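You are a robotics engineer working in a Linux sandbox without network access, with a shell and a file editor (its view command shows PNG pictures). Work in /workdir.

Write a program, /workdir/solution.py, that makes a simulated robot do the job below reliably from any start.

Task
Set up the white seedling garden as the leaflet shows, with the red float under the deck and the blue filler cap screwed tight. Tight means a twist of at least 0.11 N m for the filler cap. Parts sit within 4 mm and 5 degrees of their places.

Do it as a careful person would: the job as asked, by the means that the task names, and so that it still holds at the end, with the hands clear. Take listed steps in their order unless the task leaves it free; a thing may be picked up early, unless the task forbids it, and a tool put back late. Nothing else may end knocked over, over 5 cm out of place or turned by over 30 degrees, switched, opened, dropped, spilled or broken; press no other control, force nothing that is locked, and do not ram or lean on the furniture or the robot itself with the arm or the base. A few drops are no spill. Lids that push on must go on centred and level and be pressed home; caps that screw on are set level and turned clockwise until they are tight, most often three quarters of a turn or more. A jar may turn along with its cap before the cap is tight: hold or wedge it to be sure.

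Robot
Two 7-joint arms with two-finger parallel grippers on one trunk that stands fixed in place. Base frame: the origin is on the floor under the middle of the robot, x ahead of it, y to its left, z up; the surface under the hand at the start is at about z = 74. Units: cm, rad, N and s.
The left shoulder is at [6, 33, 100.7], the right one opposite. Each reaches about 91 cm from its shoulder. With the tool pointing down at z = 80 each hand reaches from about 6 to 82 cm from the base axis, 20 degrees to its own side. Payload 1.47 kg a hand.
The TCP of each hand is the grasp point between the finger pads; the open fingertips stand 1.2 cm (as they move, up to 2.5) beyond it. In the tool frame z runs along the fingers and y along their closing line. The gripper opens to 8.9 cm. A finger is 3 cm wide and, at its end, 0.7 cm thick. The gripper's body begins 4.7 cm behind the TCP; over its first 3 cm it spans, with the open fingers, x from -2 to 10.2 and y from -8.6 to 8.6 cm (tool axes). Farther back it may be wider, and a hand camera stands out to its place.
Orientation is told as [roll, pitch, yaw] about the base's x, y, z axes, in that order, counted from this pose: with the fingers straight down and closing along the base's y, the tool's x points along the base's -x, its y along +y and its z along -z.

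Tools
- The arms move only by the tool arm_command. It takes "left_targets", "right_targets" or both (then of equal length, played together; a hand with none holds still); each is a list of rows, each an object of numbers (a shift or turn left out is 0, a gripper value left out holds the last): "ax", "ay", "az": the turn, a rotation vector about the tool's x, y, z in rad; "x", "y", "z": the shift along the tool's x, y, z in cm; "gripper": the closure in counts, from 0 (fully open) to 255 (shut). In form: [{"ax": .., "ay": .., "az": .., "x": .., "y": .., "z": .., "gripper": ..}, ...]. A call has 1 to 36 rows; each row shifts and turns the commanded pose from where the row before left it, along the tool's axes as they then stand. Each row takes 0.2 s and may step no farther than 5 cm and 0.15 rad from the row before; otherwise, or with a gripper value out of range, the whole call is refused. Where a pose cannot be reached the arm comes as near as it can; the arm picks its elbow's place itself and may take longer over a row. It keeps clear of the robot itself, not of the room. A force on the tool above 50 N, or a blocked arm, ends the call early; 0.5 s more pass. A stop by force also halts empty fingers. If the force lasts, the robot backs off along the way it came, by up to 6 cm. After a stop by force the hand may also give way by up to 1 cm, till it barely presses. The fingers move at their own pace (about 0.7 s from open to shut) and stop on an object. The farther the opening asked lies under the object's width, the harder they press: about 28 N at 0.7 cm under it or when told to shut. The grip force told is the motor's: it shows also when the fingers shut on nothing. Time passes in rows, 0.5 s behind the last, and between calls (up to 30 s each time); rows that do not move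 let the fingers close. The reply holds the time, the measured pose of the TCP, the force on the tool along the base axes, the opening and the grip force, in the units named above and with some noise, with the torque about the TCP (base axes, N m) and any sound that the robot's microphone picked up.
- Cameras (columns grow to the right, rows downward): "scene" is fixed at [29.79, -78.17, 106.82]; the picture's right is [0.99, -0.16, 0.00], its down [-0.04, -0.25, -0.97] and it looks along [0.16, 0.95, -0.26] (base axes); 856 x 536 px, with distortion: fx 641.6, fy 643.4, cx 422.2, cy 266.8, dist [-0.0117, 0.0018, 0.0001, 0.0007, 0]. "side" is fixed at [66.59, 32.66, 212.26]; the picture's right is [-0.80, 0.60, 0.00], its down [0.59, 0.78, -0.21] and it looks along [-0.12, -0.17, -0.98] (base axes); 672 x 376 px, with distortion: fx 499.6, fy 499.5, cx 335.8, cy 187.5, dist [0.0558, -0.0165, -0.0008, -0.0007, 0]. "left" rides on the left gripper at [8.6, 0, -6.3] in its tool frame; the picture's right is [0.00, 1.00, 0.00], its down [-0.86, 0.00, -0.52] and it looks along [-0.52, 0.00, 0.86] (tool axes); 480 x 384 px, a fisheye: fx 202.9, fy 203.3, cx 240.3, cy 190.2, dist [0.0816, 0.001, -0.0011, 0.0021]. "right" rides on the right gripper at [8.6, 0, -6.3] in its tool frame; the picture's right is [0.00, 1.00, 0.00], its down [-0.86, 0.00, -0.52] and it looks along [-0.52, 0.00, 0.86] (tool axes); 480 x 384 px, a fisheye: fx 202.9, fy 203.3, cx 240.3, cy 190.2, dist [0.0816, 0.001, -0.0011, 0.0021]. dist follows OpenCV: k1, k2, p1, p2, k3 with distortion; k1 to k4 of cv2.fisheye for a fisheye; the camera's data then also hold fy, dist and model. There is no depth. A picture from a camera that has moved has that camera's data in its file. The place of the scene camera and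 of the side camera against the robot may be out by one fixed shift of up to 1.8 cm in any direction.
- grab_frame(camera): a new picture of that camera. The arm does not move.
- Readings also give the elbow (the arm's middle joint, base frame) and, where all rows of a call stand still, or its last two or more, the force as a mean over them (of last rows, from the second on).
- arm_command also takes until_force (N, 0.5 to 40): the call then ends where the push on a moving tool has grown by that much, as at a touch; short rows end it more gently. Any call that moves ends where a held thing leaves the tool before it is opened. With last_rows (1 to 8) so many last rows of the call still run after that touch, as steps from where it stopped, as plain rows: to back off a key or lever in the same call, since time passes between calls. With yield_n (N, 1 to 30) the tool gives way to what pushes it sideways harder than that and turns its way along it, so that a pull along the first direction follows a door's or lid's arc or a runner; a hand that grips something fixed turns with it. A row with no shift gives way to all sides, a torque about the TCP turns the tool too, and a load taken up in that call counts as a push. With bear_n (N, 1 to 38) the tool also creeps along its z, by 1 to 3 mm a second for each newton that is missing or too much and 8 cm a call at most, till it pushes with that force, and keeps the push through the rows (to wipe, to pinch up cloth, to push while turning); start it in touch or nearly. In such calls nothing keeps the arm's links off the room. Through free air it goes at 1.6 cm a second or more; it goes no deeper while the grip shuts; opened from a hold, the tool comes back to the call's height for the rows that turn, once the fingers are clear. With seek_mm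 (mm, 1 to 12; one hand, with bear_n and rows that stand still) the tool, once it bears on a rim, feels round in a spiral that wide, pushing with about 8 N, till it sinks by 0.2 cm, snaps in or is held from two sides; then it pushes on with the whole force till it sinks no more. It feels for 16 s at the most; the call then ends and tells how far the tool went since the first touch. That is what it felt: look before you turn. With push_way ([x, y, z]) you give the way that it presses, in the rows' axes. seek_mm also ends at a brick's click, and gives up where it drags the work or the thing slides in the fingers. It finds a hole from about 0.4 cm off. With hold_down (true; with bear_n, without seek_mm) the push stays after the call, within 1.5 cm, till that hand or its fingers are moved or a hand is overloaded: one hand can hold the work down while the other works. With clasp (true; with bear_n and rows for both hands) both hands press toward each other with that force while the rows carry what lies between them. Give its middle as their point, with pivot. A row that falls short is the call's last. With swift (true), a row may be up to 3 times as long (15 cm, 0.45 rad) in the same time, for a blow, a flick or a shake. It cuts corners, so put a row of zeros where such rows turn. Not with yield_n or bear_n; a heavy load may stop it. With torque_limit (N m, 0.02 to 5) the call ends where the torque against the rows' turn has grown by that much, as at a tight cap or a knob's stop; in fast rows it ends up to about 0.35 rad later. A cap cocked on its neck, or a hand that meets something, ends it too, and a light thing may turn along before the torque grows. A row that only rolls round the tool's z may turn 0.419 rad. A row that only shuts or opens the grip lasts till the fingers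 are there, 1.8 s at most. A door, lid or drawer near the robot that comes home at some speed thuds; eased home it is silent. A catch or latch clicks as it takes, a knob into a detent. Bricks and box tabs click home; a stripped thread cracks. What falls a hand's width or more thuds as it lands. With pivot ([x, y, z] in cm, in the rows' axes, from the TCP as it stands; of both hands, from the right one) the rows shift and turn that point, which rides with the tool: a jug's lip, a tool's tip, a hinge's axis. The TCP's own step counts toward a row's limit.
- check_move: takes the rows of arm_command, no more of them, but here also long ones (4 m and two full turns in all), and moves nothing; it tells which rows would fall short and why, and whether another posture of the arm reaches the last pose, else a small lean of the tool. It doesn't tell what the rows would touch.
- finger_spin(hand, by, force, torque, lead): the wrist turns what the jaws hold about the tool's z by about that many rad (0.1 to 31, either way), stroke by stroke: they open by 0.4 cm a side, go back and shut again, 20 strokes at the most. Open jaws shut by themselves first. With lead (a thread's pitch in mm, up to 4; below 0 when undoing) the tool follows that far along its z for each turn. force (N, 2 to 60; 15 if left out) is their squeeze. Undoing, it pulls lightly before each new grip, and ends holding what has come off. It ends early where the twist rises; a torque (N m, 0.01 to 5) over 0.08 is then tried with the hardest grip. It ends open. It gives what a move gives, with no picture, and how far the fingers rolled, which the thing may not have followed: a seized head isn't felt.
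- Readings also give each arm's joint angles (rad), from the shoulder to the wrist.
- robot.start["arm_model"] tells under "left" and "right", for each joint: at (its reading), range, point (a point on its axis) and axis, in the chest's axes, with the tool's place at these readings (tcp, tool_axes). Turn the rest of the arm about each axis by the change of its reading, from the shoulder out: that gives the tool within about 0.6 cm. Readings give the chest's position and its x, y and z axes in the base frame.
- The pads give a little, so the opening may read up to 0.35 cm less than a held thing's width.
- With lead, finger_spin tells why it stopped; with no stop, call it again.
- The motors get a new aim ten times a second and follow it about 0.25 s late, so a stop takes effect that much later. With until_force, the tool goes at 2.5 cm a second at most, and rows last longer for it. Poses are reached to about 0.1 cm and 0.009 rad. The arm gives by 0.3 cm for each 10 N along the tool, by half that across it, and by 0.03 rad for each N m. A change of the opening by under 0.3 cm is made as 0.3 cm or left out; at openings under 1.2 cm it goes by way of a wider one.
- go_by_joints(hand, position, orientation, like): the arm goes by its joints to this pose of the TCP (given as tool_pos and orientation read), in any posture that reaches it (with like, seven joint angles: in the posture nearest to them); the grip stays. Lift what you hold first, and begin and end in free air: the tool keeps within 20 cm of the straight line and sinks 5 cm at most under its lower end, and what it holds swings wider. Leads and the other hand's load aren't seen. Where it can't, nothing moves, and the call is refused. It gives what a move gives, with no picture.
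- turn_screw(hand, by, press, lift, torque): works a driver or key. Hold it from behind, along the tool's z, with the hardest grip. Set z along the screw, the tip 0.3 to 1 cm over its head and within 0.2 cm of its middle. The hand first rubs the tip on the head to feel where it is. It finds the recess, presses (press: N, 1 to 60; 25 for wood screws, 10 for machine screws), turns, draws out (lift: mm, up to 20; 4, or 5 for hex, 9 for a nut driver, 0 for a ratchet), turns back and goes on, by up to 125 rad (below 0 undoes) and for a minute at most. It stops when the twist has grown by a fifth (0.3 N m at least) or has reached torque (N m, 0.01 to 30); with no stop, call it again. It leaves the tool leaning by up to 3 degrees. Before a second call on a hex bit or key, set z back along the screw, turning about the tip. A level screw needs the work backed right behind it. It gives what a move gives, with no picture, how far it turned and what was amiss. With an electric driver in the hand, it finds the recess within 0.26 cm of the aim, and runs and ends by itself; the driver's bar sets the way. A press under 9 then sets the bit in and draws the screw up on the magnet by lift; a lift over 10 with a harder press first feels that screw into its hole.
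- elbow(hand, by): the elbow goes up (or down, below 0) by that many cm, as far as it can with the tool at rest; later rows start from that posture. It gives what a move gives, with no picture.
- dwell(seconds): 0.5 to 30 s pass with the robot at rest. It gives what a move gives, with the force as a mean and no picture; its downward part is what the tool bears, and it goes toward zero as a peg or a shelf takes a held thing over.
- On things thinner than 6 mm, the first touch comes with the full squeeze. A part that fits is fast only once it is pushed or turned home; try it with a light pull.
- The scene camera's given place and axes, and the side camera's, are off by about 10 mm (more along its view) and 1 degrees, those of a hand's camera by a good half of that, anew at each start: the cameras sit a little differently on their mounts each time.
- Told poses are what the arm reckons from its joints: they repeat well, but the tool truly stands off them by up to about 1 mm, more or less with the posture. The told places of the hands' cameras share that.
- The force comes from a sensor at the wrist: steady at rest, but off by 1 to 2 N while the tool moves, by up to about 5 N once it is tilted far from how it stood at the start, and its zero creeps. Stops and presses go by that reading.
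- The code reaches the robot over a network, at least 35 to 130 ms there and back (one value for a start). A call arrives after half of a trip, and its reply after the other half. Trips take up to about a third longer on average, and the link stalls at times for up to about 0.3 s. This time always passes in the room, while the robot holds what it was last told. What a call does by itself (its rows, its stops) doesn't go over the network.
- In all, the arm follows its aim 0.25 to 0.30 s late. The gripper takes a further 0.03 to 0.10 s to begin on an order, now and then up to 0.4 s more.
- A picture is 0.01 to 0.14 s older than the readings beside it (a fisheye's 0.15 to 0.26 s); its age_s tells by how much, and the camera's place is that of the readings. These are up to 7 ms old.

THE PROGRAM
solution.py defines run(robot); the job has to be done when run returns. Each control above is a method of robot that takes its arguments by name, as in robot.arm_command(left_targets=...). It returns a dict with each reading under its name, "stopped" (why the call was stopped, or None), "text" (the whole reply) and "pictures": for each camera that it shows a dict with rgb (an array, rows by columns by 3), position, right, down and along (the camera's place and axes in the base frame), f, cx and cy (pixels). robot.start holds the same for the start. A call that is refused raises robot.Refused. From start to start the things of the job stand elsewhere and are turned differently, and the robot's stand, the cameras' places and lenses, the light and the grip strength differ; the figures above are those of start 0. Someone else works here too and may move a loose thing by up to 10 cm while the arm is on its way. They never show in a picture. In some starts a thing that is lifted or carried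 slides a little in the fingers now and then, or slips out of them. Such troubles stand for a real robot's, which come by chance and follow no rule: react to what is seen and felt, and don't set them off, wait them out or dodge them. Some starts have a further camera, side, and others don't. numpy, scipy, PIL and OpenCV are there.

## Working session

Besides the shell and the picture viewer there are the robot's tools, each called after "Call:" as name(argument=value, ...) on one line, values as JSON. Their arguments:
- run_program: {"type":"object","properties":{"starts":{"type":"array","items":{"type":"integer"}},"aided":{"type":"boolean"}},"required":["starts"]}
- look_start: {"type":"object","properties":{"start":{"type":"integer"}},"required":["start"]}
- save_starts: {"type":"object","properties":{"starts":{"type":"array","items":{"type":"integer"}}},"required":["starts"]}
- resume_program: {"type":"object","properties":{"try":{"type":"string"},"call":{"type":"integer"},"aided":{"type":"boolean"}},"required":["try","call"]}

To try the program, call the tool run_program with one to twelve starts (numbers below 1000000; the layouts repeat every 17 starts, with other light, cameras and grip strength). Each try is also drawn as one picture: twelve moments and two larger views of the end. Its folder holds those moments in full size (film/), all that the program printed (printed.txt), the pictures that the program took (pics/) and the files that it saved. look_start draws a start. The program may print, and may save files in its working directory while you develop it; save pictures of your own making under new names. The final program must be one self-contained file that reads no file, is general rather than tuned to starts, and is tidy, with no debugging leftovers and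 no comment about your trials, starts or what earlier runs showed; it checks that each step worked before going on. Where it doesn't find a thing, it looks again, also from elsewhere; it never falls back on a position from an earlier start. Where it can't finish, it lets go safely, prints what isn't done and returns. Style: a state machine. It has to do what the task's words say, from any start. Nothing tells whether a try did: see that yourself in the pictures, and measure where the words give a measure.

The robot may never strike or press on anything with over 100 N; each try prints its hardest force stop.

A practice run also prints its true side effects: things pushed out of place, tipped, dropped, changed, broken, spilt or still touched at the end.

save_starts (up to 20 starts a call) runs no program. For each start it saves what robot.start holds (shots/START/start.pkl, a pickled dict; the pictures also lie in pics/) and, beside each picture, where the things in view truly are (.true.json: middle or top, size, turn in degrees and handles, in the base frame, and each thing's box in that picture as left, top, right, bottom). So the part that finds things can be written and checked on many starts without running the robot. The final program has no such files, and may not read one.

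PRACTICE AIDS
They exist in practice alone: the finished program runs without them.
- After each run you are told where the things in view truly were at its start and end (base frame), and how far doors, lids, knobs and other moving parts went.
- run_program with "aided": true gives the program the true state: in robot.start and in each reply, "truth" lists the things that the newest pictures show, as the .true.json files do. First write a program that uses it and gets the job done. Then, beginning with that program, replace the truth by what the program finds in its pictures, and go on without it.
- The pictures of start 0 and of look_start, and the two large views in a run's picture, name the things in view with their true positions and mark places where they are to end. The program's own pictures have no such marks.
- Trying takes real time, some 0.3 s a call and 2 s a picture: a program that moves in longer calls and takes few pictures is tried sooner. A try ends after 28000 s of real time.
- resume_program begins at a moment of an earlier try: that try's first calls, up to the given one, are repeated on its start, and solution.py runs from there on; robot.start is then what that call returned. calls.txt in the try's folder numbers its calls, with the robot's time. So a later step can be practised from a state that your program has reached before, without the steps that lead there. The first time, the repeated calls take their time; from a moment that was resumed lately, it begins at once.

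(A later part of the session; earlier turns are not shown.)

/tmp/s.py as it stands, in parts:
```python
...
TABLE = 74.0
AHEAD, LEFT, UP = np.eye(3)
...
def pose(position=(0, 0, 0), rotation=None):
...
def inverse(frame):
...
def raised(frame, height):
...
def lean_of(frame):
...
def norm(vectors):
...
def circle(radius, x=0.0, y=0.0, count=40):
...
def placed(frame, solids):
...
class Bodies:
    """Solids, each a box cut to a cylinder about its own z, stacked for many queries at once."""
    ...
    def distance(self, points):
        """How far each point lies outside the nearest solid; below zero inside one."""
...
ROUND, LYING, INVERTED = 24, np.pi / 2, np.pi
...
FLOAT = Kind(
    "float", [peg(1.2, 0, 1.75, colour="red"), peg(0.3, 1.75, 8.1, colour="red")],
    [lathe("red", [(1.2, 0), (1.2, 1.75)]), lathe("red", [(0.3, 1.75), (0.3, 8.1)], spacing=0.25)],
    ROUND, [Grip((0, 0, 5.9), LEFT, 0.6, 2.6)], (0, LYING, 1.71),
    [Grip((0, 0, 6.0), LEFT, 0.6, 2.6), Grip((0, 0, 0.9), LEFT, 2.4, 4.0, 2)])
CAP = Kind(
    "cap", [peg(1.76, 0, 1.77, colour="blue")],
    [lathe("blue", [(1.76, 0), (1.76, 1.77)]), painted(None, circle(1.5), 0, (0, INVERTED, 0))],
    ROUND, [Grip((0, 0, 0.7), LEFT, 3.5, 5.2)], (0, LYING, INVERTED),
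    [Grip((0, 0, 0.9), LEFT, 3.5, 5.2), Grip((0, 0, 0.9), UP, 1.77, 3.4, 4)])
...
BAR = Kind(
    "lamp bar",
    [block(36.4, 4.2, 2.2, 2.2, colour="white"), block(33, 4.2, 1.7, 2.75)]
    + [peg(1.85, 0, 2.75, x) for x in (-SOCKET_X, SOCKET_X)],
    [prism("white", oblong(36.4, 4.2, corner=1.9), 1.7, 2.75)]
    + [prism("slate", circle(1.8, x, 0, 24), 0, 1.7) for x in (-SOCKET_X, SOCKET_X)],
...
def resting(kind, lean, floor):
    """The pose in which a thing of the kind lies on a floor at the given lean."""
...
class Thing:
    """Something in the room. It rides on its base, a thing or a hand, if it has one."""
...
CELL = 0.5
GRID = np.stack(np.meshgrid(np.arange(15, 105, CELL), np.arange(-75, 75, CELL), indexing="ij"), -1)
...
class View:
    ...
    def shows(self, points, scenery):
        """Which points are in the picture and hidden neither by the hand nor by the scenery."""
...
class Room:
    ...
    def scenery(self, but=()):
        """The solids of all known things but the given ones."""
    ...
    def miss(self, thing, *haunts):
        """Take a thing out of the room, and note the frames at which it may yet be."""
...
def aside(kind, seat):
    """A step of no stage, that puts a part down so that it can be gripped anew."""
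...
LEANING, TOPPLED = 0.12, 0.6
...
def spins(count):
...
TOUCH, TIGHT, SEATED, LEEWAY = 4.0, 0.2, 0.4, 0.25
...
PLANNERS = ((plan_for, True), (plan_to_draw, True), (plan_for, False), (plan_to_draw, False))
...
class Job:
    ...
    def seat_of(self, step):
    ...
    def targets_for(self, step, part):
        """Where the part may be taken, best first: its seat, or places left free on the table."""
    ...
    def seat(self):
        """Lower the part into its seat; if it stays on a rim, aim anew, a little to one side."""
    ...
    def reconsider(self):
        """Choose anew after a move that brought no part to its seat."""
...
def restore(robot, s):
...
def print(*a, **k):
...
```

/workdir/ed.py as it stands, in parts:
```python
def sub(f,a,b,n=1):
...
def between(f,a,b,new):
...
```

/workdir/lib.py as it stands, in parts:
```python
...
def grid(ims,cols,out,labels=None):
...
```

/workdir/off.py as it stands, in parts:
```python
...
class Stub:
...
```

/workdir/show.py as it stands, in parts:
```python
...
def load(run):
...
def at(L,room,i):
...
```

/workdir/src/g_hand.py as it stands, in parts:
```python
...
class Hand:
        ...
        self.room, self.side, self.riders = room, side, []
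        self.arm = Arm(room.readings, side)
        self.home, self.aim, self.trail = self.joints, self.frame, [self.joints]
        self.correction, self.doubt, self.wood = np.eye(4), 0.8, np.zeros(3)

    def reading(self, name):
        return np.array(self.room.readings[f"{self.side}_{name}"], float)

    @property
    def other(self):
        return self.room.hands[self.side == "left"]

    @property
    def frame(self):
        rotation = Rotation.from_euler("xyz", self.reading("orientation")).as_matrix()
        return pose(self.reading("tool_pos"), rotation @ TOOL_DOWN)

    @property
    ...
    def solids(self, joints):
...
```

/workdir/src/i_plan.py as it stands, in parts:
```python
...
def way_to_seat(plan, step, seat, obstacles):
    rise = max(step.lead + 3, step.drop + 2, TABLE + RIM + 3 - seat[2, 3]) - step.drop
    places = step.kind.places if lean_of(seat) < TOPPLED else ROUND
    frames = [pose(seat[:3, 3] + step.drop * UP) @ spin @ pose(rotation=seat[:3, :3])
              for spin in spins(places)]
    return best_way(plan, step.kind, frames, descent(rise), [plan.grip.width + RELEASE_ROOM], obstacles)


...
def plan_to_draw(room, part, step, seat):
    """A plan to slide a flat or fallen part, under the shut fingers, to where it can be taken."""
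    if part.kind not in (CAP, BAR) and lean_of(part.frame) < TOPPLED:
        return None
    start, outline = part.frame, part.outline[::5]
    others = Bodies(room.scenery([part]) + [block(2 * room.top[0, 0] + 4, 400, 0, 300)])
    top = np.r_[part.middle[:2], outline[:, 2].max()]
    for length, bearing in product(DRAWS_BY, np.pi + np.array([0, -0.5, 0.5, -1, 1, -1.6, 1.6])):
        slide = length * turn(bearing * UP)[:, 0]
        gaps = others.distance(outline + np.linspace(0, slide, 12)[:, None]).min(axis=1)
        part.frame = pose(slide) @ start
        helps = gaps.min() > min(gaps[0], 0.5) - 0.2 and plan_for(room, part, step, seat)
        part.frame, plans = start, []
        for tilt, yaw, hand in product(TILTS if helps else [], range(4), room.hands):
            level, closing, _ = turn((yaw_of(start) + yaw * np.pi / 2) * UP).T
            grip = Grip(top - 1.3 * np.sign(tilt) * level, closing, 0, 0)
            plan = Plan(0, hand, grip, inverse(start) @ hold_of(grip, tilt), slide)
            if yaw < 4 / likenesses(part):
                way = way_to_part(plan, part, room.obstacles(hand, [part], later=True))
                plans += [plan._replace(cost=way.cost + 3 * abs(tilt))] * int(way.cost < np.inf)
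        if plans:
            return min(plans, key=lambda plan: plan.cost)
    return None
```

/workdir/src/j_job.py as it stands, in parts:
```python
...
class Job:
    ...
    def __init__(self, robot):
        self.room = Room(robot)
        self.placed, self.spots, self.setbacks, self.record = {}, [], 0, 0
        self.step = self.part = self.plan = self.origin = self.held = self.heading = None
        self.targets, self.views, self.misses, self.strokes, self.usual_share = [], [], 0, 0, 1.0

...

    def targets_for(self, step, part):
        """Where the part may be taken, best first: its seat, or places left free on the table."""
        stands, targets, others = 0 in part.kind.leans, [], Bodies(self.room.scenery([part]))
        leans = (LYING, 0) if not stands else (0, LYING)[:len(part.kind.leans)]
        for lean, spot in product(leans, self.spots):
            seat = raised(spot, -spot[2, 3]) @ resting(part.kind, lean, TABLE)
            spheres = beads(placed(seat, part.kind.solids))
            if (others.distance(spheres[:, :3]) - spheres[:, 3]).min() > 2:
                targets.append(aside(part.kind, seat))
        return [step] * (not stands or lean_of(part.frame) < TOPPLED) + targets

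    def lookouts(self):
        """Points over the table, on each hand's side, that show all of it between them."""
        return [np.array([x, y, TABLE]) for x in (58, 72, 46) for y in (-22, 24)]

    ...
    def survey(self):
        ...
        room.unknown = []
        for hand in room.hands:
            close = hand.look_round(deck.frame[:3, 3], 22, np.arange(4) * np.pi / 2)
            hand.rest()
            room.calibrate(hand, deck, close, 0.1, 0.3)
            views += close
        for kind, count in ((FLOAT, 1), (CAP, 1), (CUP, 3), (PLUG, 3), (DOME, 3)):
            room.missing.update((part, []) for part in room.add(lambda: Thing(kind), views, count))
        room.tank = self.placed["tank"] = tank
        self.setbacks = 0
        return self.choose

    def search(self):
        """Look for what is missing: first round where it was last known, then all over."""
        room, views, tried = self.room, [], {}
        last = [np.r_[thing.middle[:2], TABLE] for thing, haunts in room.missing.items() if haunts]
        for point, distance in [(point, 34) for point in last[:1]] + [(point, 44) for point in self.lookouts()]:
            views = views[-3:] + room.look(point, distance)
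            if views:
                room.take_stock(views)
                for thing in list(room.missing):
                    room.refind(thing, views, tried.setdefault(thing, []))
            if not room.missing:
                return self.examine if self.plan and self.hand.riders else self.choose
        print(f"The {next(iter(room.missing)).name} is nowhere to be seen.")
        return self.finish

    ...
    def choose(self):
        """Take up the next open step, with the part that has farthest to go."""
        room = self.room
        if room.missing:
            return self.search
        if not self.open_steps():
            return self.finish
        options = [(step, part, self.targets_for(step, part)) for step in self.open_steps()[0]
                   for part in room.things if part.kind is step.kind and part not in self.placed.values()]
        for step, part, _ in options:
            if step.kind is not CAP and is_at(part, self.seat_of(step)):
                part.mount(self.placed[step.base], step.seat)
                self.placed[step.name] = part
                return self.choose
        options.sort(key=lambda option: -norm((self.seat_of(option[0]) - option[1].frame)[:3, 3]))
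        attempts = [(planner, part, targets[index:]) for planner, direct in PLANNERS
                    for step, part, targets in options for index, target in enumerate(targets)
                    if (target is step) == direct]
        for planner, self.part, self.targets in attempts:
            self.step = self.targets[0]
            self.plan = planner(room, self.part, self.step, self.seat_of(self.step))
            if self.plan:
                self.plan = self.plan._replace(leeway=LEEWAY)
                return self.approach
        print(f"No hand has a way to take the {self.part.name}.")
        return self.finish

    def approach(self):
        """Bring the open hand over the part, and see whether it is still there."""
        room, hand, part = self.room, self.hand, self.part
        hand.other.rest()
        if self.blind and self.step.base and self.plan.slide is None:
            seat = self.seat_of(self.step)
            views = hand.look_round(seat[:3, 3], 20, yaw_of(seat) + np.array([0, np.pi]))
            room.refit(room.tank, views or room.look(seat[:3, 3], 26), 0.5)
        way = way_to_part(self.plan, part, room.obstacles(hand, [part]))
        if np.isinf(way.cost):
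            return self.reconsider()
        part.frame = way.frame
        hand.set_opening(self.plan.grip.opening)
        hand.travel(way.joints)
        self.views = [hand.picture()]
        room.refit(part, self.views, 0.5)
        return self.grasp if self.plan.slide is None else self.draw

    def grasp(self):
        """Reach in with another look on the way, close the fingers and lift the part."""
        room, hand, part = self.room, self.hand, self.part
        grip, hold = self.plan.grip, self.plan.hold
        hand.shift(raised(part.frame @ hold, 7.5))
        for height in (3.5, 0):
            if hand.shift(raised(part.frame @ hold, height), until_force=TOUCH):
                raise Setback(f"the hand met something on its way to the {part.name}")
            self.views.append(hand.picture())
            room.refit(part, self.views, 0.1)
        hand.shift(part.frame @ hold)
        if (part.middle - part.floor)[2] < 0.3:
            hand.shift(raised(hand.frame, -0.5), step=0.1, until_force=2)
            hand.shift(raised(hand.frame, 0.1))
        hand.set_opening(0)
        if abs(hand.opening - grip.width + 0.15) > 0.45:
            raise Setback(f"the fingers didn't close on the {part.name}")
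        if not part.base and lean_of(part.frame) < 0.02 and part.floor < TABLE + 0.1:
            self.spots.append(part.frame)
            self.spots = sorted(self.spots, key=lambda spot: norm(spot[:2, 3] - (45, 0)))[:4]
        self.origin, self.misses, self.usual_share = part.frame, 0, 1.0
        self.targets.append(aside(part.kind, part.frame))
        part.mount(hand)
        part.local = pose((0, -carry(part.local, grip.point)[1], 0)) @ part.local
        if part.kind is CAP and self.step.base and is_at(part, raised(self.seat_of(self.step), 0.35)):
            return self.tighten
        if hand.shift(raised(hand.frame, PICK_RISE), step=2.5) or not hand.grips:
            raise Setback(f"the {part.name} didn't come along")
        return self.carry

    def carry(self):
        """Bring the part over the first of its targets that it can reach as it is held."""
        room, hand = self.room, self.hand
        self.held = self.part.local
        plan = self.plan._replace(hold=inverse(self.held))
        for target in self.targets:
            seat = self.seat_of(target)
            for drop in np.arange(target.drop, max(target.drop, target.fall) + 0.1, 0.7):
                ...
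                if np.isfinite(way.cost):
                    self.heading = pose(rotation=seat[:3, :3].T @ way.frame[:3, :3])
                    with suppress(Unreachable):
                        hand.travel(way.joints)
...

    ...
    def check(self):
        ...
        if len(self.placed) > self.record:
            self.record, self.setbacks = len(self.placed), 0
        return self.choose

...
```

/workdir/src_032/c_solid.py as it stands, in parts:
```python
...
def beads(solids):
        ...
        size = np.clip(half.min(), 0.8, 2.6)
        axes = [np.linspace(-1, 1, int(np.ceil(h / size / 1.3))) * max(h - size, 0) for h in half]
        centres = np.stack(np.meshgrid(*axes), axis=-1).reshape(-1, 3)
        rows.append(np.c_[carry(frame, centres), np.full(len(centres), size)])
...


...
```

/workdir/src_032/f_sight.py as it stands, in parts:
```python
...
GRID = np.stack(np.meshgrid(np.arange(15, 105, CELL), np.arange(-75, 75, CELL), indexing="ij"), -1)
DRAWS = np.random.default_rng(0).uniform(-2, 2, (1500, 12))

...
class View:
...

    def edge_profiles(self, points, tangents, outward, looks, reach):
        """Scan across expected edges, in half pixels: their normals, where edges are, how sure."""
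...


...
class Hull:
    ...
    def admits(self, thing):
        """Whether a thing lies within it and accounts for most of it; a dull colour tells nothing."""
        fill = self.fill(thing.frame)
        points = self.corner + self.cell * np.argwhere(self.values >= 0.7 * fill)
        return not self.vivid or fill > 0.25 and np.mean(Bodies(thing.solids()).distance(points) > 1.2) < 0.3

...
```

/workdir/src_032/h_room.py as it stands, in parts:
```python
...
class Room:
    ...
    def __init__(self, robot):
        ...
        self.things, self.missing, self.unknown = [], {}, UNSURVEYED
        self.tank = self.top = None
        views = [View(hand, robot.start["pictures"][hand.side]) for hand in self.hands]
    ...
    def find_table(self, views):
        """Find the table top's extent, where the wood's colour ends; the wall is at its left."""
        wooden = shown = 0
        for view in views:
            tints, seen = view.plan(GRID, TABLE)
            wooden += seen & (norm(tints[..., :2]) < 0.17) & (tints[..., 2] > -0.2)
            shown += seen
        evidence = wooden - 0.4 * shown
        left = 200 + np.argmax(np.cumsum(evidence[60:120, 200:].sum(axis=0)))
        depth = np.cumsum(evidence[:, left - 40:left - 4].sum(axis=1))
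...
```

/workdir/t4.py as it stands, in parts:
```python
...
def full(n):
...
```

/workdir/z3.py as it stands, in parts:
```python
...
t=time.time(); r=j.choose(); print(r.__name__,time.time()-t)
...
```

```bash
cd /workdir && grep -h "HOOK\|PIN\|SAY" runs/034_start12[5-9]/trace.txt runs/034_start13*/trace.txt | cut -c1-150 | awk '/HOOK plan/{print ""}1' | head -220
```

```text
HOOK plan ['plug in the middle', 'filler cap'] []
HOOK drop filler cap at [ 65.74 -13.66  93.99]
SAY Setback: the right arm was stopped, or lost its load, on its way
    PIN cap True [ 62.64 -10.96  74.89] lean 0.00 
HOOK drop plug in the middle at [74.4   6.42 88.29]
SAY Setback: the left arm was stopped, or lost its load, on its way
    PIN plug True [74.37  6.48 85.39] lean 0.01  e [-0.  -0.  -0.1]
SAY Setback: the plug met something over its seat
SAY Setback: the plug isn't where it was
    PIN plug False [74.03  0.37 81.95] lean 1.49  e [-0.4 -3.2  2.2]
    PIN plug False [73.43  4.85 81.81] lean 3.14  e [-1.1  0.2  3.3]
    PIN plug False [65.43  2.46 75.55] lean 1.49 
    PIN plug False [65.8  -2.15 74.4 ] lean 1.46 
    PIN plug False [65.98 -0.55 74.19] lean 1.47 
    PIN plug False [71.46 -1.86 81.95] lean 1.49 
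SAY The plug is nowhere to be seen.
SAY Not done: plug at the float's end, dome at the float's end, dome in the middle, dome at the cap's end, green marker, purple marker, yellow marker,

HOOK plan ['lamp bar', 'float'] []
HOOK drop float at [51.12 -0.22 88.27]
SAY Setback: the right arm was stopped, or lost its load, on its way
    PIN float True [ 48.39 -10.18  75.41] lean 1.71  e [ 0.1  0.  -0.1]
SAY Setback: the hand met something on its way to the float
    PIN float False [ 51.28 -48.71  74.86] lean 1.71 
    PIN float False [ 51.62 -48.62  74.86] lean 1.71 
    PIN deck True [ 23.75 -14.28  74.75] lean 0.00  e [0.1 0.  0. ]
    PIN lamp bar True [ 28.63 -11.2   75.8 ] lean 0.00 
    PIN float False [ 32.45 -10.34  75.41] lean 1.71  e [-0.2 -0.  -0.1]
    PIN float False [ 32.66 -10.35  75.75] lean 1.57  e [ 0.1 -0.1  0.2]
    PIN float False [ 52.82 -49.32  75.75] lean 1.57 
    PIN float False [ 32.56 -10.29  75.41] lean 1.71  e [-0.  -0.  -0.1]
    PIN float True [ 32.32 -10.65  74.86] lean 1.71  e [-0.3 -0.4 -0.6]
SAY Setback: the float isn't where it was
    PIN float False [ 50.28 -48.41  75.2 ] lean 1.57 
    PIN float False [ 50.03 -48.5   74.86] lean 1.71 
    PIN float False [ 32.44 -10.33  75.41] lean 1.71  e [-0.1 -0.  -0.1]
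    PIN float False [30.92 -6.77 73.03] lean 2.67 
    PIN float False [ 32.54 -10.31  75.41] lean 1.71  e [ 0.  -0.  -0.1]
    PIN float True [ 32.29 -10.66  74.86] lean 1.71  e [-0.2 -0.4 -0.6]
SAY Setback: the float isn't where it was
    PIN float False [ 49.96 -51.22  75.2 ] lean 1.57 
    PIN float False [ 50.21 -48.32  75.2 ] lean 1.57 
    PIN float False [ 32.35 -10.3   75.41] lean 1.71  e [-0.2 -0.  -0.1]
    PIN float False [ 32.59 -10.35  75.75] lean 1.57  e [ 0.1 -0.1  0.2]
    PIN float False [ 32.47 -10.27  75.41] lean 1.71  e [-0.   0.  -0.1]
    PIN float True [ 32.23 -10.63  74.86] lean 1.71  e [-0.3 -0.3 -0.6]
SAY Setback: the float isn't where it was
    PIN float False [ 50.28 -48.45  75.2 ] lean 1.57 
    PIN float False [ 50.11 -48.46  74.86] lean 1.71 
    PIN float False [ 32.31 -10.29  75.41] lean 1.71  e [-0.1 -0.1 -0.1]
    PIN float False [ 32.55 -10.32  75.75] lean 1.57  e [ 0.2 -0.1  0.2]
    PIN float False [ 32.42 -10.27  75.41] lean 1.71  e [ 0.  -0.1 -0.1]
    PIN float True [ 32.18 -10.61  74.86] lean 1.71  e [-0.2 -0.4 -0.6]
SAY Setback: the float isn't where it was
SAY Not done: float, deck, filler cap, net cup at the float's end, net cup in the middle, net cup at the cap's end, plug at the float's end, plug in t

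HOOK plan ['float', 'filler cap'] []
HOOK drop float at [ 53.5  -18.51  87.56]
SAY Setback: the right arm was stopped, or lost its load, on its way
    PIN float False [ 66.72 -43.67  74.86] lean 1.71 
    PIN float True [ 53.48 -18.62  80.89] lean 0.01  e [ 0.1 -0.  -0.1]
HOOK drop filler cap at [ 55.33 -21.92  85.18]
SAY Setback: the right arm was stopped, or lost its load, on its way
    PIN cap True [ 58.09 -23.5   74.89] lean 0.00 
SAY Setback: the left arm was stopped, or lost its load, on its way
    PIN dome True [74.9  27.56 76.25] lean 0.00  e [ 0.1 -0.   0. ]
SAY The garden is set up.

HOOK plan ["post at the cap's end", 'float'] []
HOOK drop float at [ 38.98 -19.56  87.53]
SAY Setback: the right arm was stopped, or lost its load, on its way
    PIN float True [ 39.01 -19.5   78.64] lean 0.00  e [ 0. -0.  0.]
SAY Setback: the cap isn't where it was
    PIN cap True [ 34.96 -33.52  74.89] lean 0.00 
HOOK drop post at the cap's end at [ 57.84 -28.94  92.49]
SAY Setback: the right arm was stopped, or lost its load, on its way
    PIN post True [63.07 -9.13 74.68] lean 1.57 
SAY No hand has a way to take the post.
SAY Not done: post at the cap's end, lamp bar

HOOK plan ['green marker', 'float'] []
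HOOK drop float at [ 46.43 -27.81  87.48]
SAY Setback: the right arm was stopped, or lost its load, on its way
    PIN float True [ 44.41 -35.1   74.86] lean 1.71  e [-0.1 -0.  -0. ]
    PIN float True [ 37.4  -44.45  74.86] lean 1.71  e [-0.1  0.  -0. ]
    PIN float True [ 38.76 -40.27  78.09] lean 0.00  e [-0.1 -0.1  0. ]
SAY Setback: the net cup seems to have slid in the fingers
SAY Setback: the plug seems to have slid in the fingers
HOOK drop green marker at [ 54.18 -30.59  86.67]
SAY Setback: the right arm was stopped, or lost its load, on its way
    PIN green marker True [ 54.29 -30.59  76.3 ] lean 0.00  e [-0.1 -0.1 -0. ]
SAY The garden is set up.

HOOK plan ['float', 'lamp bar'] []
HOOK drop float at [ 48.21 -22.88  87.04]
SAY Setback: the left arm was stopped, or lost its load, on its way
    PIN float True [ 43.73 -19.63  75.2 ] lean 1.57  e [-0.1  0.1  0. ]
    PIN float True [ 47.75 -23.53  78.09] lean 0.00  e [ 0.1 -0.  -0. ]
HOOK drop lamp bar at [62.79  6.37 97.52]
SAY Setback: the left arm was stopped, or lost its load, on its way
    PIN lamp bar True [53.79  6.5  75.2 ] lean 0.07 
SAY Setback: the lamp bar seems to have slid in the fingers
SAY The garden is set up.

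HOOK plan ['filler cap', 'green marker'] []
HOOK drop filler cap at [ 74.03 -23.58  85.43]
SAY Setback: the right arm was stopped, or lost its load, on its way
    PIN cap True [ 73.98 -23.59  74.89] lean 0.00 
SAY No hand has a way to take the cap.
SAY Not done: filler cap, net cup at the float's end, net cup in the middle, net cup at the cap's end, plug at the float's end, plug in the middle, pl

HOOK plan ['filler cap', "post at the cap's end"] []
HOOK drop filler cap at [ 71.1  -12.36  85.9 ]
SAY Setback: the right arm was stopped, or lost its load, on its way
    PIN cap True [ 71.4  -11.93  81.69] lean 2.96 
    PIN cap True [48.59  4.86 75.76] lean 1.57 
    PIN cap True [48.33  2.9  75.76] lean 1.57 
    PIN cap True [48.71  2.84 75.76] lean 1.57 
    PIN cap True [48.67  2.78 75.76] lean 1.57 
    PIN cap True [48.58  2.93 75.76] lean 1.57 
SAY Not done: filler cap, net cup at the float's end, net cup in the middle, net cup at the cap's end, plug at the float's end, plug in the middle, pl

HOOK plan ['deck', 'float'] []
HOOK drop float at [ 54.8  -28.25  87.42]
SAY Setback: the right arm was stopped, or lost its load, on its way
    PIN float True [ 48.7  -31.89  74.86] lean 1.71  e [-0.1  0.1 -0. ]
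    PIN float True [ 46.55 -41.93  74.86] lean 1.71  e [-0.1  0.1  0.1]
    PIN float True [ 46.58 -41.83  74.86] lean 1.71  e [-0.1  0.2  0.1]
    PIN float True [ 46.54 -41.98  74.86] lean 1.71  e [-0.1  0.1  0.1]
    PIN float True [ 46.56 -41.94  74.86] lean 1.71  e [-0.   0.1  0.1]
    PIN float True [ 46.52 -41.96  74.86] lean 1.71  e [-0.1  0.1  0.1]
SAY Not done: float, deck, filler cap, net cup at the float's end, net cup in the middle, net cup at the cap's end, plug at the float's end, plug in t

HOOK plan ['green marker', 'lamp bar'] []
SAY Setback: the deck isn't where it was
    PIN deck True [45.24 -5.12 74.75] lean 0.00  e [-0.1  0.1 -0. ]
HOOK drop green marker at [ 60.35 -17.99  86.82]
SAY Setback: the right arm was stopped, or lost its load, on its way
    PIN green marker True [ 60.44 -17.99  76.3 ] lean 0.00  e [-0.1  0.  -0. ]
HOOK drop lamp bar at [56.17 -6.05 86.18]
SAY Setback: the right arm was stopped, or lost its load, on its way
    PIN lamp bar True [55.95 -5.98 75.8 ] lean 0.00 
SAY The garden is set up.

HOOK plan ['yellow marker', 'lamp bar'] []
HOOK drop yellow marker at [ 51.37 -31.6   86.73]
SAY Setback: the right arm was stopped, or lost its load, on its way
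    PIN yellow marker False [ 41.16 -47.62  75.08] lean 1.54 
    PIN yellow marker False [ 41.15 -47.6   75.06] lean 1.56 
    PIN yellow marker False [ 48.1  -36.85  74.14] lean 1.57 
    PIN yellow marker False [ 41.14 -47.55  75.15] lean 1.55 
    PIN yellow marker False [ 54.22 -27.78  74.63] lean 1.68  e [-0.2  0.2  0.5]
    PIN yellow marker False [ 41.15 -47.65  75.08] lean 1.59 
    PIN yellow marker False [ 41.16 -47.95  75.15] lean 1.57 
    PIN yellow marker False [ 54.55 -27.94  74.14] lean 1.57  e [0.1 0.1 0. ]
SAY The yellow marker is nowhere to be seen.
SAY Not done: yellow marker, post at the float's end, post at the cap's end, lamp bar

HOOK plan ["post at the float's end", 'net cup in the middle'] []
HOOK drop net cup in the middle at [52.25 13.76 86.6 ]
SAY Setback: the left arm was stopped, or lost its load, on its way
    PIN net cup True [56.05 -2.19 78.64] lean 0.04 
SAY Setback: the hand met something on its way to the net cup
    PIN net cup True [57.28 26.16 77.08] lean 0.00  e [-0.   0.1  0. ]
SAY Setback: the hand met something on its way to the net cup
    PIN net cup True [51.89 27.01 76.24] lean 1.31  e [ 0.1  0.  -0. ]
    PIN net cup True [33.12 -1.07 77.08] lean 0.00  e [0. 0. 0.]
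SAY No hand has a way to take the net cup.
SAY Not done: net cup in the middle, plug at the float's end, plug in the middle, plug at the cap's end, dome at the float's end, dome in the middle, 
```

```bash
cd /workdir && cat z1.py z3.py plans.py ed.py tt.sh t9.py; sed -n 1,60p off.py
```

```text
from show import *
import re,time
TRUE = {'tank': ('tank', 3.5), 'deck': ('deck', 1.1), 'float': ('float', 4.1), 'net cup': ('cup', 2.5), 'plug': ('plug', 2.6), 'dome': ('dome', 2.3), 'post': ('post', 8.5), 'marker': ('marker', 2.3)}
def pins(run):
    pic=0
    for l in open(f'runs/{run}/trace.txt'):
        if l.startswith('  pic'): pic=int(l.split()[1])
        m=re.match(r'    PIN (.*) (True|False) \[(.*?)\] lean (\S+)(.*)',l)
        if m: yield pic,m[1],m[2],np.array(m[3].split(),float),float(m[4]),m[5]
if __name__=='__main__':
  ims=[];labels=[]
  for run in sys.argv[1:]:
    run=run.replace('_','_start'); L,S,room=load(run)
    for pic,name,ok,mid,lean,e in pins(run):
        views=[at(L,room,i) for i in range(pic-5,pic+1)]; views=views[3:]+views[:3]
        t=Thing(KINDS[name],resting(KINDS[name],lean,74)); t.frame=pose(mid-t.middle)@t.frame; DEV['truth']=L[pic][2]['truth']
        t0=time.time(); ok2=room.pin_down(t,views); m=fit(t,views,room.scenery(),standing(.05))
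        T=DEV['truth'] or []; k=TRUE.get(name if 'marker' not in name else 'marker'); e2=min([t.middle-x['centre'] for x in T if k and k[0] in x['name']] or [np.zeros(3)],key=norm)
        print(run[-3:],pic,name,ok,mid,lean,'->',ok2,t.middle,f'lean {lean_of(t.frame):.2f} share {m.share:.2f} n {m.count} free {room.is_free(t,-.3)}',e2.round(1),f'{time.time()-t0:.0f}s')
        if ok2: ims.append(overlay(views[1],[t],t.middle,4,300,room.scenery(),1.2,True)); labels.append(f'{run[-3:]}:{pic}')
  lib.grid(ims,5,'v/a.png',labels)
from x3 import *
import time
j=job_at(sys.argv[1],int(sys.argv[2]),'choose'); room=j.room
t=time.time(); r=j.choose(); print(r.__name__,time.time()-t)
if j.plan: print(j.step.name,j.step.base,j.plan.cost,j.hand.side,six(j.part.frame),six(j.part.frame@j.plan.hold),j.plan.slide,j.plan.grip)
"""plans.py [layouts] : offline planner check through all steps"""
from show import *
R=pickle.load(open('rooms.pkl','rb'))
def make(n):
    start,st=R[n]; room=Room.__new__(Room); room.readings=start; room.left,room.right=room.hands=[Hand(room,x) for x in HANDS]; set_room(room,st)
    for h in room.hands:
        y=min(32,room.wall-22) if h.side=='left' else -46
        c,j=h.postures([[upright(30,y,114,a)@pose(rotation=TOOL_DOWN)] for a in range(6)],Bodies(room.obstacles(h)),h.beads()); h.home=j[np.argmin(c)]
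    job=Job.__new__(Job); job.room=room; job.placed={'tank':room.tank}; job.spots=[]; job.plan=None
    return room,job
if __name__=='__main__':
  import builtins
  for n in map(int,sys.argv[1:]):
    room,job=make(n); o=f'{n}:'; t0=time.time()
    while job.open_steps():
        r=job.choose()
        if r==job.approach:
            if job.plan.slide is not None: o+=f' DRAW{job.plan.slide[:2].round()}/{job.plan.cost:.1f}'; job.part.frame=pose(job.plan.slide)@job.part.frame; continue
            p=job.plan; t=np.arcsin(p.hold[2,0]); 
            if p.cost>2.6 or not job.step.base or job.step.kind in (CAP,BAR): o+=f" {job.step.name[:3]}{p.hand.side[0].upper()}{t*100:+.0f}/{p.cost:.1f}{'' if job.step.base else 'ASIDE'}"
        else:
            job.step=job.open_steps()[0][0]; job.part=[t for t in room.things if t.kind is job.step.kind and t not in job.placed.values()][0]; o+=f' [NO {job.step.name} {job.part.frame[:2,3].round()}]'
        job.part.mount(job.placed[job.step.base],job.step.seat); job.placed[job.step.name]=job.part
    print(o,round(time.time()-t0),flush=True)
def sub(f,a,b,n=1):
    f=f if '/' in f else [p for p in __import__('glob').glob('/workdir/src/*.py') if p.split('/')[-1].startswith(f)][0]
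    s=open(f).read(); assert a in s,(f,a); open(f,'w').write(s.replace(a,b,n))
def between(f,a,b,new):
    f=f if '/' in f else [p for p in __import__('glob').glob('/workdir/src/*.py') if p.split('/')[-1].startswith(f)][0]
    s=open(f).read(); i=s.index(a); j=s.index(b,i+1) if b else len(s); open(f,'w').write(s[:i]+new+s[j:])
#!/bin/bash
# tt.sh RUN_startN from to [width] : trace between two calls
awk -v a=$2 -v b=$3 '/^\[/{c=substr($1,2)+0} c>=a&&c<b' runs/$1/trace.txt | grep -v "^  go\|^  arm  .*g 0\.[0-9] el" | sed 's/  */ /g; s/ T \[[^]]*\]//; s/ el [-0-9.]*//; s/ m\[[^]]*\]//; s/stopped in row/STOP/; s/until_force/uf/' | cut -c1-${4:-120}
"""t9.py half run_start:pic:name[:n] ... zoomed overlays from several runs (name '-' = whole picture; half may be given per item as :hN)"""
from show import *
ims=[]; C={}; labels=[]
for a in sys.argv[2:]:
    run,i,name,*o=a.split(':'); run=run.replace('_','_start'); half=next((float(x[1:]) for x in o if x[0]=='h'),float(sys.argv[1]))
    if run not in C: C[run]=load(run)
    L,S,room=C[run]; v=at(L,room,int(i)); labels.append(a[4:])
    if name=='-': ims.append(cv2.resize(whole(v,room,'n' not in o)[:,72:648],(400,400),interpolation=cv2.INTER_AREA)); continue
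    t=min([t for t in room.things if t.name.startswith(name)],key=lambda t:norm(t.frame[:3,3]-v.hand.frame[:3,3])); P=carry(t.frame,np.vstack([e.points for e in t.kind.edges]).mean(0))
    ims.append(overlay(v,[t],P,half,400,room.scenery(t.group()),1.2,'n' not in o))
lib.grid(ims,min(4,len(ims)),'v/a.png',labels)
import glob,pickle,json,sys,time
for f in sorted(glob.glob('/workdir/src/*.py')): exec(compile(open(f).read(),f,'exec'))
import lib
np.set_printoptions(precision=2,suppress=True,linewidth=170)
def truth(n):
    n%=17; T={}
    for k in (n,n+17,n+34):
        for f in glob.glob(f'/workdir/shots/{k}/pics/*.true.json'):
            for t in json.load(open(f))['things']: T[(t['name'],tuple(np.round(t['centre'])))]=t
    return list(T.values())
class Stub:
    class Refused(Exception): pass
def replay(folder):
    L=pickle.load(open(folder+'/log.pkl','rb')); r=Stub(); r.start={**L[0][1],'pictures':{L[0][0]:L[0][2],L[1][0]:L[1][2]}}
    room=Room(r); V=[]
    for e in L:
        side,rd,p=e[:3]
        room.readings=rd; h=room.left if side=='left' else room.right
        v=View(h,p); v.pic=p; v.rd=rd; v.extra=e[3:] ; V.append(v)
    return room,V
def libcam(v):
    c=v.camera; return lib.Cam({**v.pic,'position':c[:3,3],'right':c[:3,0],'down':c[:3,1],'along':c[:3,2]})
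def overlay(v,things,P,half,size=450,others=(),gain=1.4,dots=True):
    im,vc=lib.zoom(libcam(v),P,half,size,gain); im=im.copy()
    for t in things:
        p=visible_edges(t,v,opaque(list(others)+t.solids()),False)[0]
        for u in vc.proj(p):
            if np.all(abs(u)<5000) and dots: cv2.circle(im,(int(round(u[0]*16)),int(round(u[1]*16))),12,(255,0,255),-1,cv2.LINE_AA,4)
    return im
def xyy(f): return np.r_[f[:2,3],np.degrees(yaw_of(f))]
```

```bash
cd /workdir && rm -rf src_034 && cp -r src src_034
cat > e1.py <<'E'
from ed import *
# bare table
sub('h','''        wooden = shown = 0
        for view in views:
            tints, seen = view.plan(GRID, TABLE)
            wooden += seen & (norm(tints[..., :2]) < 0.17) & (tints[..., 2] > -0.2)
            shown += seen
        evidence = wooden - 0.4 * shown
''','''        evidence = sum(view.wood() - 0.4 * view.shows(TABLE_TOP, None) for view in views)
''')
sub('h','''    @property
    def wall(self):''','''    def map_strangers(self, views):
        """Note how far each point of the table is from its edge and from things of no known kind."""
        bare = sum(view.wood() for view in views) + (Bodies(self.scenery()).distance(TABLE_TOP) < 2)
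        self.bare = ndimage.distance_transform_edt(bare, CELL)

    def free_spots(self, part, radius):
        """A few points of the table that have this much room for the part, the handiest first."""
        points = TABLE_TOP[::4, ::4]
        spare = np.minimum(self.bare[::4, ::4], Bodies(self.scenery([part])).distance(points + UP)) - radius
        merit = np.minimum(spare, 7) - 0.1 * norm(points[..., :2] - (45, 0))
        peaks = (merit == ndimage.maximum_filter(merit, 7)) & (spare > 1.5)
        return points[peaks][np.argsort(-merit[peaks])][:3]

    @property
    def wall(self):''')
sub('h','self.tank = self.top = None','self.tank = self.top = self.bare = None')
sub('f','''DRAWS = np''','''TABLE_TOP = np.dstack([GRID, np.full(GRID.shape[:2], TABLE)])
DRAWS = np''')
sub('f','''    def edge_profiles(''','''    def wood(self):
        """At which points of the table its wood shows."""
        tints, shown = self.tints(TABLE_TOP)
        return shown & (norm(tints[..., :2]) < 0.17) & (tints[..., 2] > -0.2)

    def edge_profiles(''')
between('j','    def targets_for','    def lookouts','''    def targets_for(self, step, part):
        """Where the part may be taken, best first: its seat, or free places on the table."""
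        stands = 0 in part.kind.leans
        targets = [step] * (not stands or lean_of(part.frame) < TOPPLED)
        for lean in (0, LYING)[:len(part.kind.leans)] if stands else (LYING, 0):
            model = Thing(part.kind, resting(part.kind, lean, TABLE))
            for spot in self.room.free_spots(part, norm((model.outline - model.middle)[:, :2]).max()):
                targets.append(aside(part.kind, pose((spot - model.middle) * (1, 1, 0)) @ model.frame))
        return targets

''')
sub('j','''        if not part.base and lean_of(part.frame) < 0.02 and part.floor < TABLE + 0.1:
            self.spots.append(part.frame)
            self.spots = sorted(self.spots, key=lambda spot: norm(spot[:2, 3] - (45, 0)))[:4]
''','')
sub('j','self.placed, self.spots, self.setbacks','self.placed, self.mirages, self.setbacks')
sub('j','''        room.tank = self.placed["tank"] = tank
''','''        room.map_strangers(views)
        room.tank = self.placed["tank"] = tank
''')
sub('i','''    frames = [pose(seat[:3, 3] + step.drop * UP) @ spin @ pose(rotation=seat[:3, :3])
              for spin in spins(places)]
''','''    about = pose(Thing(step.kind, seat).middle)
    frames = [raised(about, step.drop) @ spin @ inverse(about) @ seat for spin in spins(places)]
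''')
sub('j','self.heading = pose(rotation=seat[:3, :3].T @ way.frame[:3, :3])','self.heading = inverse(raised(seat, drop)) @ way.frame')
# stray part first, mirages
between('j','        options.sort(key','    def approach','''        options.sort(key=lambda option: -norm((self.seat_of(option[0]) - option[1].frame)[:3, 3]))
        attempts = [(planner, part, targets[index:]) for planner, direct in PLANNERS
                    for step, part, targets in options for index, target in enumerate(targets)
                    if (target is step) == direct]
        attempts.sort(key=lambda attempt: attempt[1] is not self.part)
        for planner, part, targets in attempts:
            plan = planner(room, part, targets[0], self.seat_of(targets[0]))
            if plan:
                self.part, self.targets, self.step = part, targets, targets[0]
                self.plan = plan._replace(leeway=LEEWAY)
                return self.approach
        part = attempts[0][1]
        print(f"No hand has a way to take the {part.name} from where it seems to be.")
        self.mirages.append(part.middle)
        room.miss(part)
        return self.reconsider()

''')
sub('j','tried.setdefault(thing, []))','tried.setdefault(thing, list(self.mirages)))')
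sub('j','self.record, self.setbacks = len(self.placed), 0','self.record, self.setbacks, self.mirages = len(self.placed), 0, []')
# draw: only on the table, dense path
sub('i','''    if part.kind not in (CAP, BAR) and lean_of(part.frame) < TOPPLED:
        return None''','''    if part.kind not in (CAP, BAR) and lean_of(part.frame) < TOPPLED or part.floor > TABLE + 0.3:
        return None''')
sub('i','np.linspace(0, slide, 12)','np.linspace(0, slide, int(4 * length))')
sub('f','return not self.vivid or fill > 0.25 and np.mean(Bodies(thing.solids()).distance(points) > 1.2) < 0.3','''surplus = np.mean(Bodies(thing.solids()).distance(points) > 1.2)
        return fill > 0.12 and (surplus < 0.38 or not self.vivid)''')
sub('f','"""Whether a thing lies within it and accounts for most of it; a dull colour tells nothing."""','"""Whether a thing lies within it and, unless its colour is dull, accounts for most of it."""')
E
python3 e1.py && grep -n "wood" src/*.py | head -30
```

```text
src/f_sight.py:78:        return tint(self.sample(self.project(points))) - self.hand.wood, self.shows(points, scenery)
src/f_sight.py:83:    def wood(self):
src/f_sight.py:84:        """At which points of the table its wood shows."""
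src/f_sight.py:100:        tints = tint(profile) - self.hand.wood
src/g_hand.py:29:        self.correction, self.doubt, self.wood = np.eye(4), 0.8, np.zeros(3)
src/h_room.py:66:            wooden = shown & (norm(tints[..., :2] - (0.27, 0.38)) < 0.2)
src/h_room.py:67:            view.hand.wood = np.median(tints[wooden], axis=0)
src/h_room.py:97:        """Find the table top's extent, where the wood's colour ends; the wall is at its left."""
src/h_room.py:98:        evidence = sum(view.wood() - 0.4 * view.shows(TABLE_TOP, None) for view in views)
src/h_room.py:106:        bare = sum(view.wood() for view in views) + (Bodies(self.scenery()).distance(TABLE_TOP) < 2)
```

```bash
cd /workdir && cat > e2.py <<'E'
from ed import *
sub('j','''        options.sort(key=lambda option: -norm((self.seat_of(option[0]) - option[1].frame)[:3, 3]))
''','''        options.sort(key=lambda option: (option[1] is not self.part,
                                         -norm((self.seat_of(option[0]) - option[1].frame)[:3, 3])))
''')
sub('j','part = attempts[0][1]','part = options[0][1]')
sub('j','"""Take up the next open step, with the part that has farthest to go."""','"""Take up the next open step, with the part last handled or the one with farthest to go."""')
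sub('c','''        axes = [np.linspace(-1, 1, int(np.ceil(h / size / 1.3))) * max(h - size, 0) for h in half]
''','''        counts = np.ceil(half / size / 1.3).astype(int)
        axes = [np.linspace(-1, 1, n) * (h - size) * (n > 1) for h, n in zip(half, counts)]
''')
E
python3 e2.py && cat > x3.py <<'E'
from show import *
def job_at(run,call,state):
    S=pickle.load(open(f'runs/{run}/snaps.pkl','rb')); job=restore(Stub(),S[call,state])
    if getattr(job.room,'bare',None) is None:
        L,S,room=load(run); n=0
        for l in open(f'runs/{run}/trace.txt'):
            if l.startswith('  pic'): n=int(l.split()[1])
            if 'CHOOSE' in l: break
        views=[at(L,room,i) for i in range(n+2)][:-1]; room.map_strangers(views); job.room.bare=room.bare
    if not hasattr(job,'mirages'): job.mirages=[]
    return job
E
grep -h "CHOOSE" runs/034_start132/trace.txt runs/034_start133/trace.txt | tr '\n' ' '
```

```text
[46] CHOOSE t=72 [83] CHOOSE t=135 [129] CHOOSE t=200 [153] CHOOSE t=235 [172] CHOOSE t=271 [198] CHOOSE t=334 [218] CHOOSE t=371 [240] CHOOSE t=429 [260] CHOOSE t=463 [281] CHOOSE t=521 [301] CHOOSE t=556 [321] CHOOSE t=608 [341] CHOOSE t=642 [361] CHOOSE t=688 [381] CHOOSE t=723 [46] CHOOSE t=69 [66] CHOOSE t=105 [85] CHOOSE t=142 [106] CHOOSE t=174 [126] CHOOSE t=211 [146] CHOOSE t=241 [166] CHOOSE t=280 [186] CHOOSE t=314 [206] CHOOSE t=353 [226] CHOOSE t=386 [246] CHOOSE t=426 [266] CHOOSE t=457 [286] CHOOSE t=496 
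```

```bash
cd /workdir && python3 z3.py 034_start132 218 & cd /workdir && python3 z3.py 034_start133 126; wait; cat > z6.py <<'E'
from x3 import *
ims=[]
for run in sys.argv[1:]:
    j=job_at(f'034_start{run}',46,'choose') if (46,'choose') in pickle.load(open(f'runs/034_start{run}/snaps.pkl','rb')) else None
    if not j: continue
    room=j.room; part=[t for t in room.things if t.kind is FLOAT][0]
    spare=np.minimum(room.bare,Bodies(room.scenery([part])).distance(TABLE_TOP+UP))
    im=np.dstack([np.clip(spare*25,0,255),np.clip(room.bare*25,0,255),255*(room.bare==0)]).astype(np.uint8)
    im=np.ascontiguousarray(im)
    for r,c in((2,(0,255,0)),(8.5,(255,0,255))):
      for p in room.free_spots(part,r):
        u=((p[:2]-GRID[0,0])/CELL).astype(int); cv2.circle(im,(int(u[1]),int(u[0])),int(r*2),c,1)
    ims.append(cv2.resize(im[::-1,::-1],None,fx=1.6,fy=1.6))
lib.grid(ims,3,'v/a.png',sys.argv[1:])
E
python3 z6.py 125 127 128 132 133 135
```

```text
approach 0.3764650821685791
float None 5.319648801590353 right [ 49.48 -39.13  75.42 109.61  43.91 -95.32] [ 44.52 -43.87  77.13 -54.74 136.63  16.93] None Grip(point=(0, 0, 6.0), closing=array([0., 1., 0.]), width=0.6, opening=2.6, cost=0)
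approach 20.518667697906494
cap None 5.432800816751538 right [ 48.11   5.6   75.76  44.54  81.78 -44.54] [  49.32    3.73   77.14  -60.26 -110.62  -32.92] None Grip(point=(0, 0, 0.9), closing=array([0., 1., 0.]), width=3.5, opening=5.2, cost=0)
```

View /workdir/v/a.png

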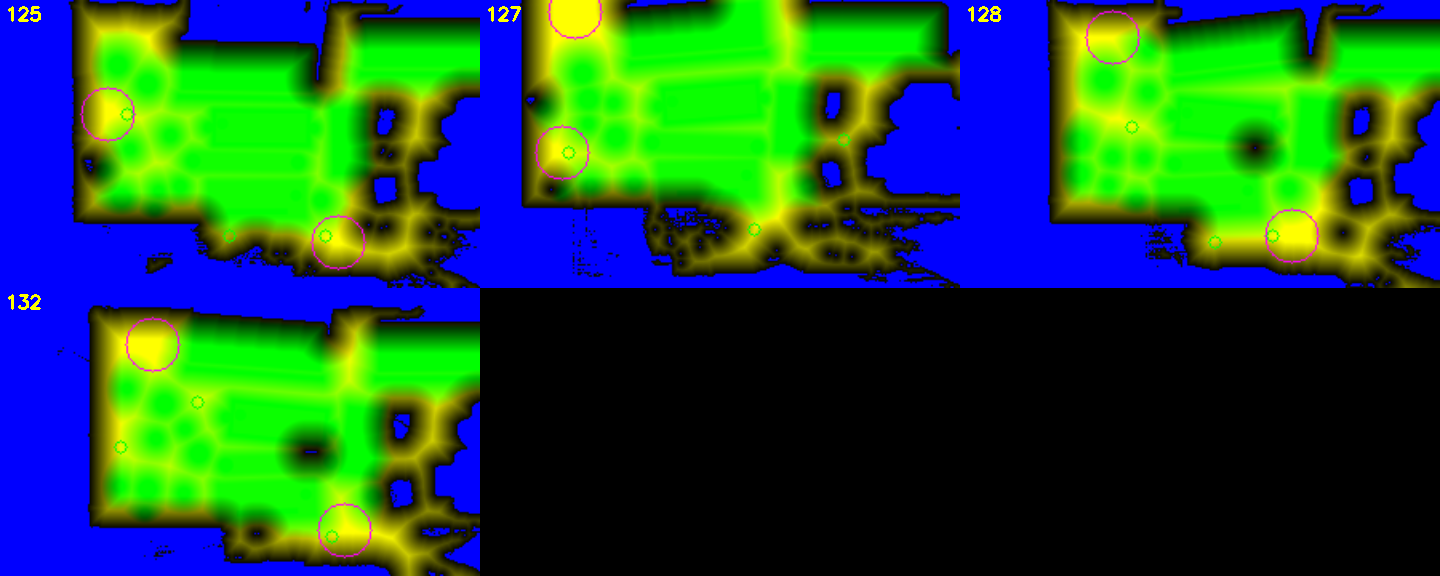

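```bash
cd /workdir && cat > e3.py <<'E'
from ed import *
sub('h','''        self.bare = ndimage.distance_transform_edt(bare, CELL)
''','''        inside = np.all((GRID > self.top[:, 0]) & (GRID < self.top[:, 1]), axis=-1)
        self.bare = ndimage.distance_transform_edt(bare * inside, CELL)
''')
E
python3 e3.py; sed -i "s/j=job_at(f'034_start{run}',46,'choose') if .*/j=job_at(f'034_start{run}',[k for k in pickle.load(open(f'runs\/034_start{run}\/snaps.pkl','rb')) if k[1]=='choose'][0][0],'choose')/; s/(8.5,/(4.2,/" z6.py; python3 z6.py 125 126 127 128 132 133 134 135 136
```

```text
(no output)
```

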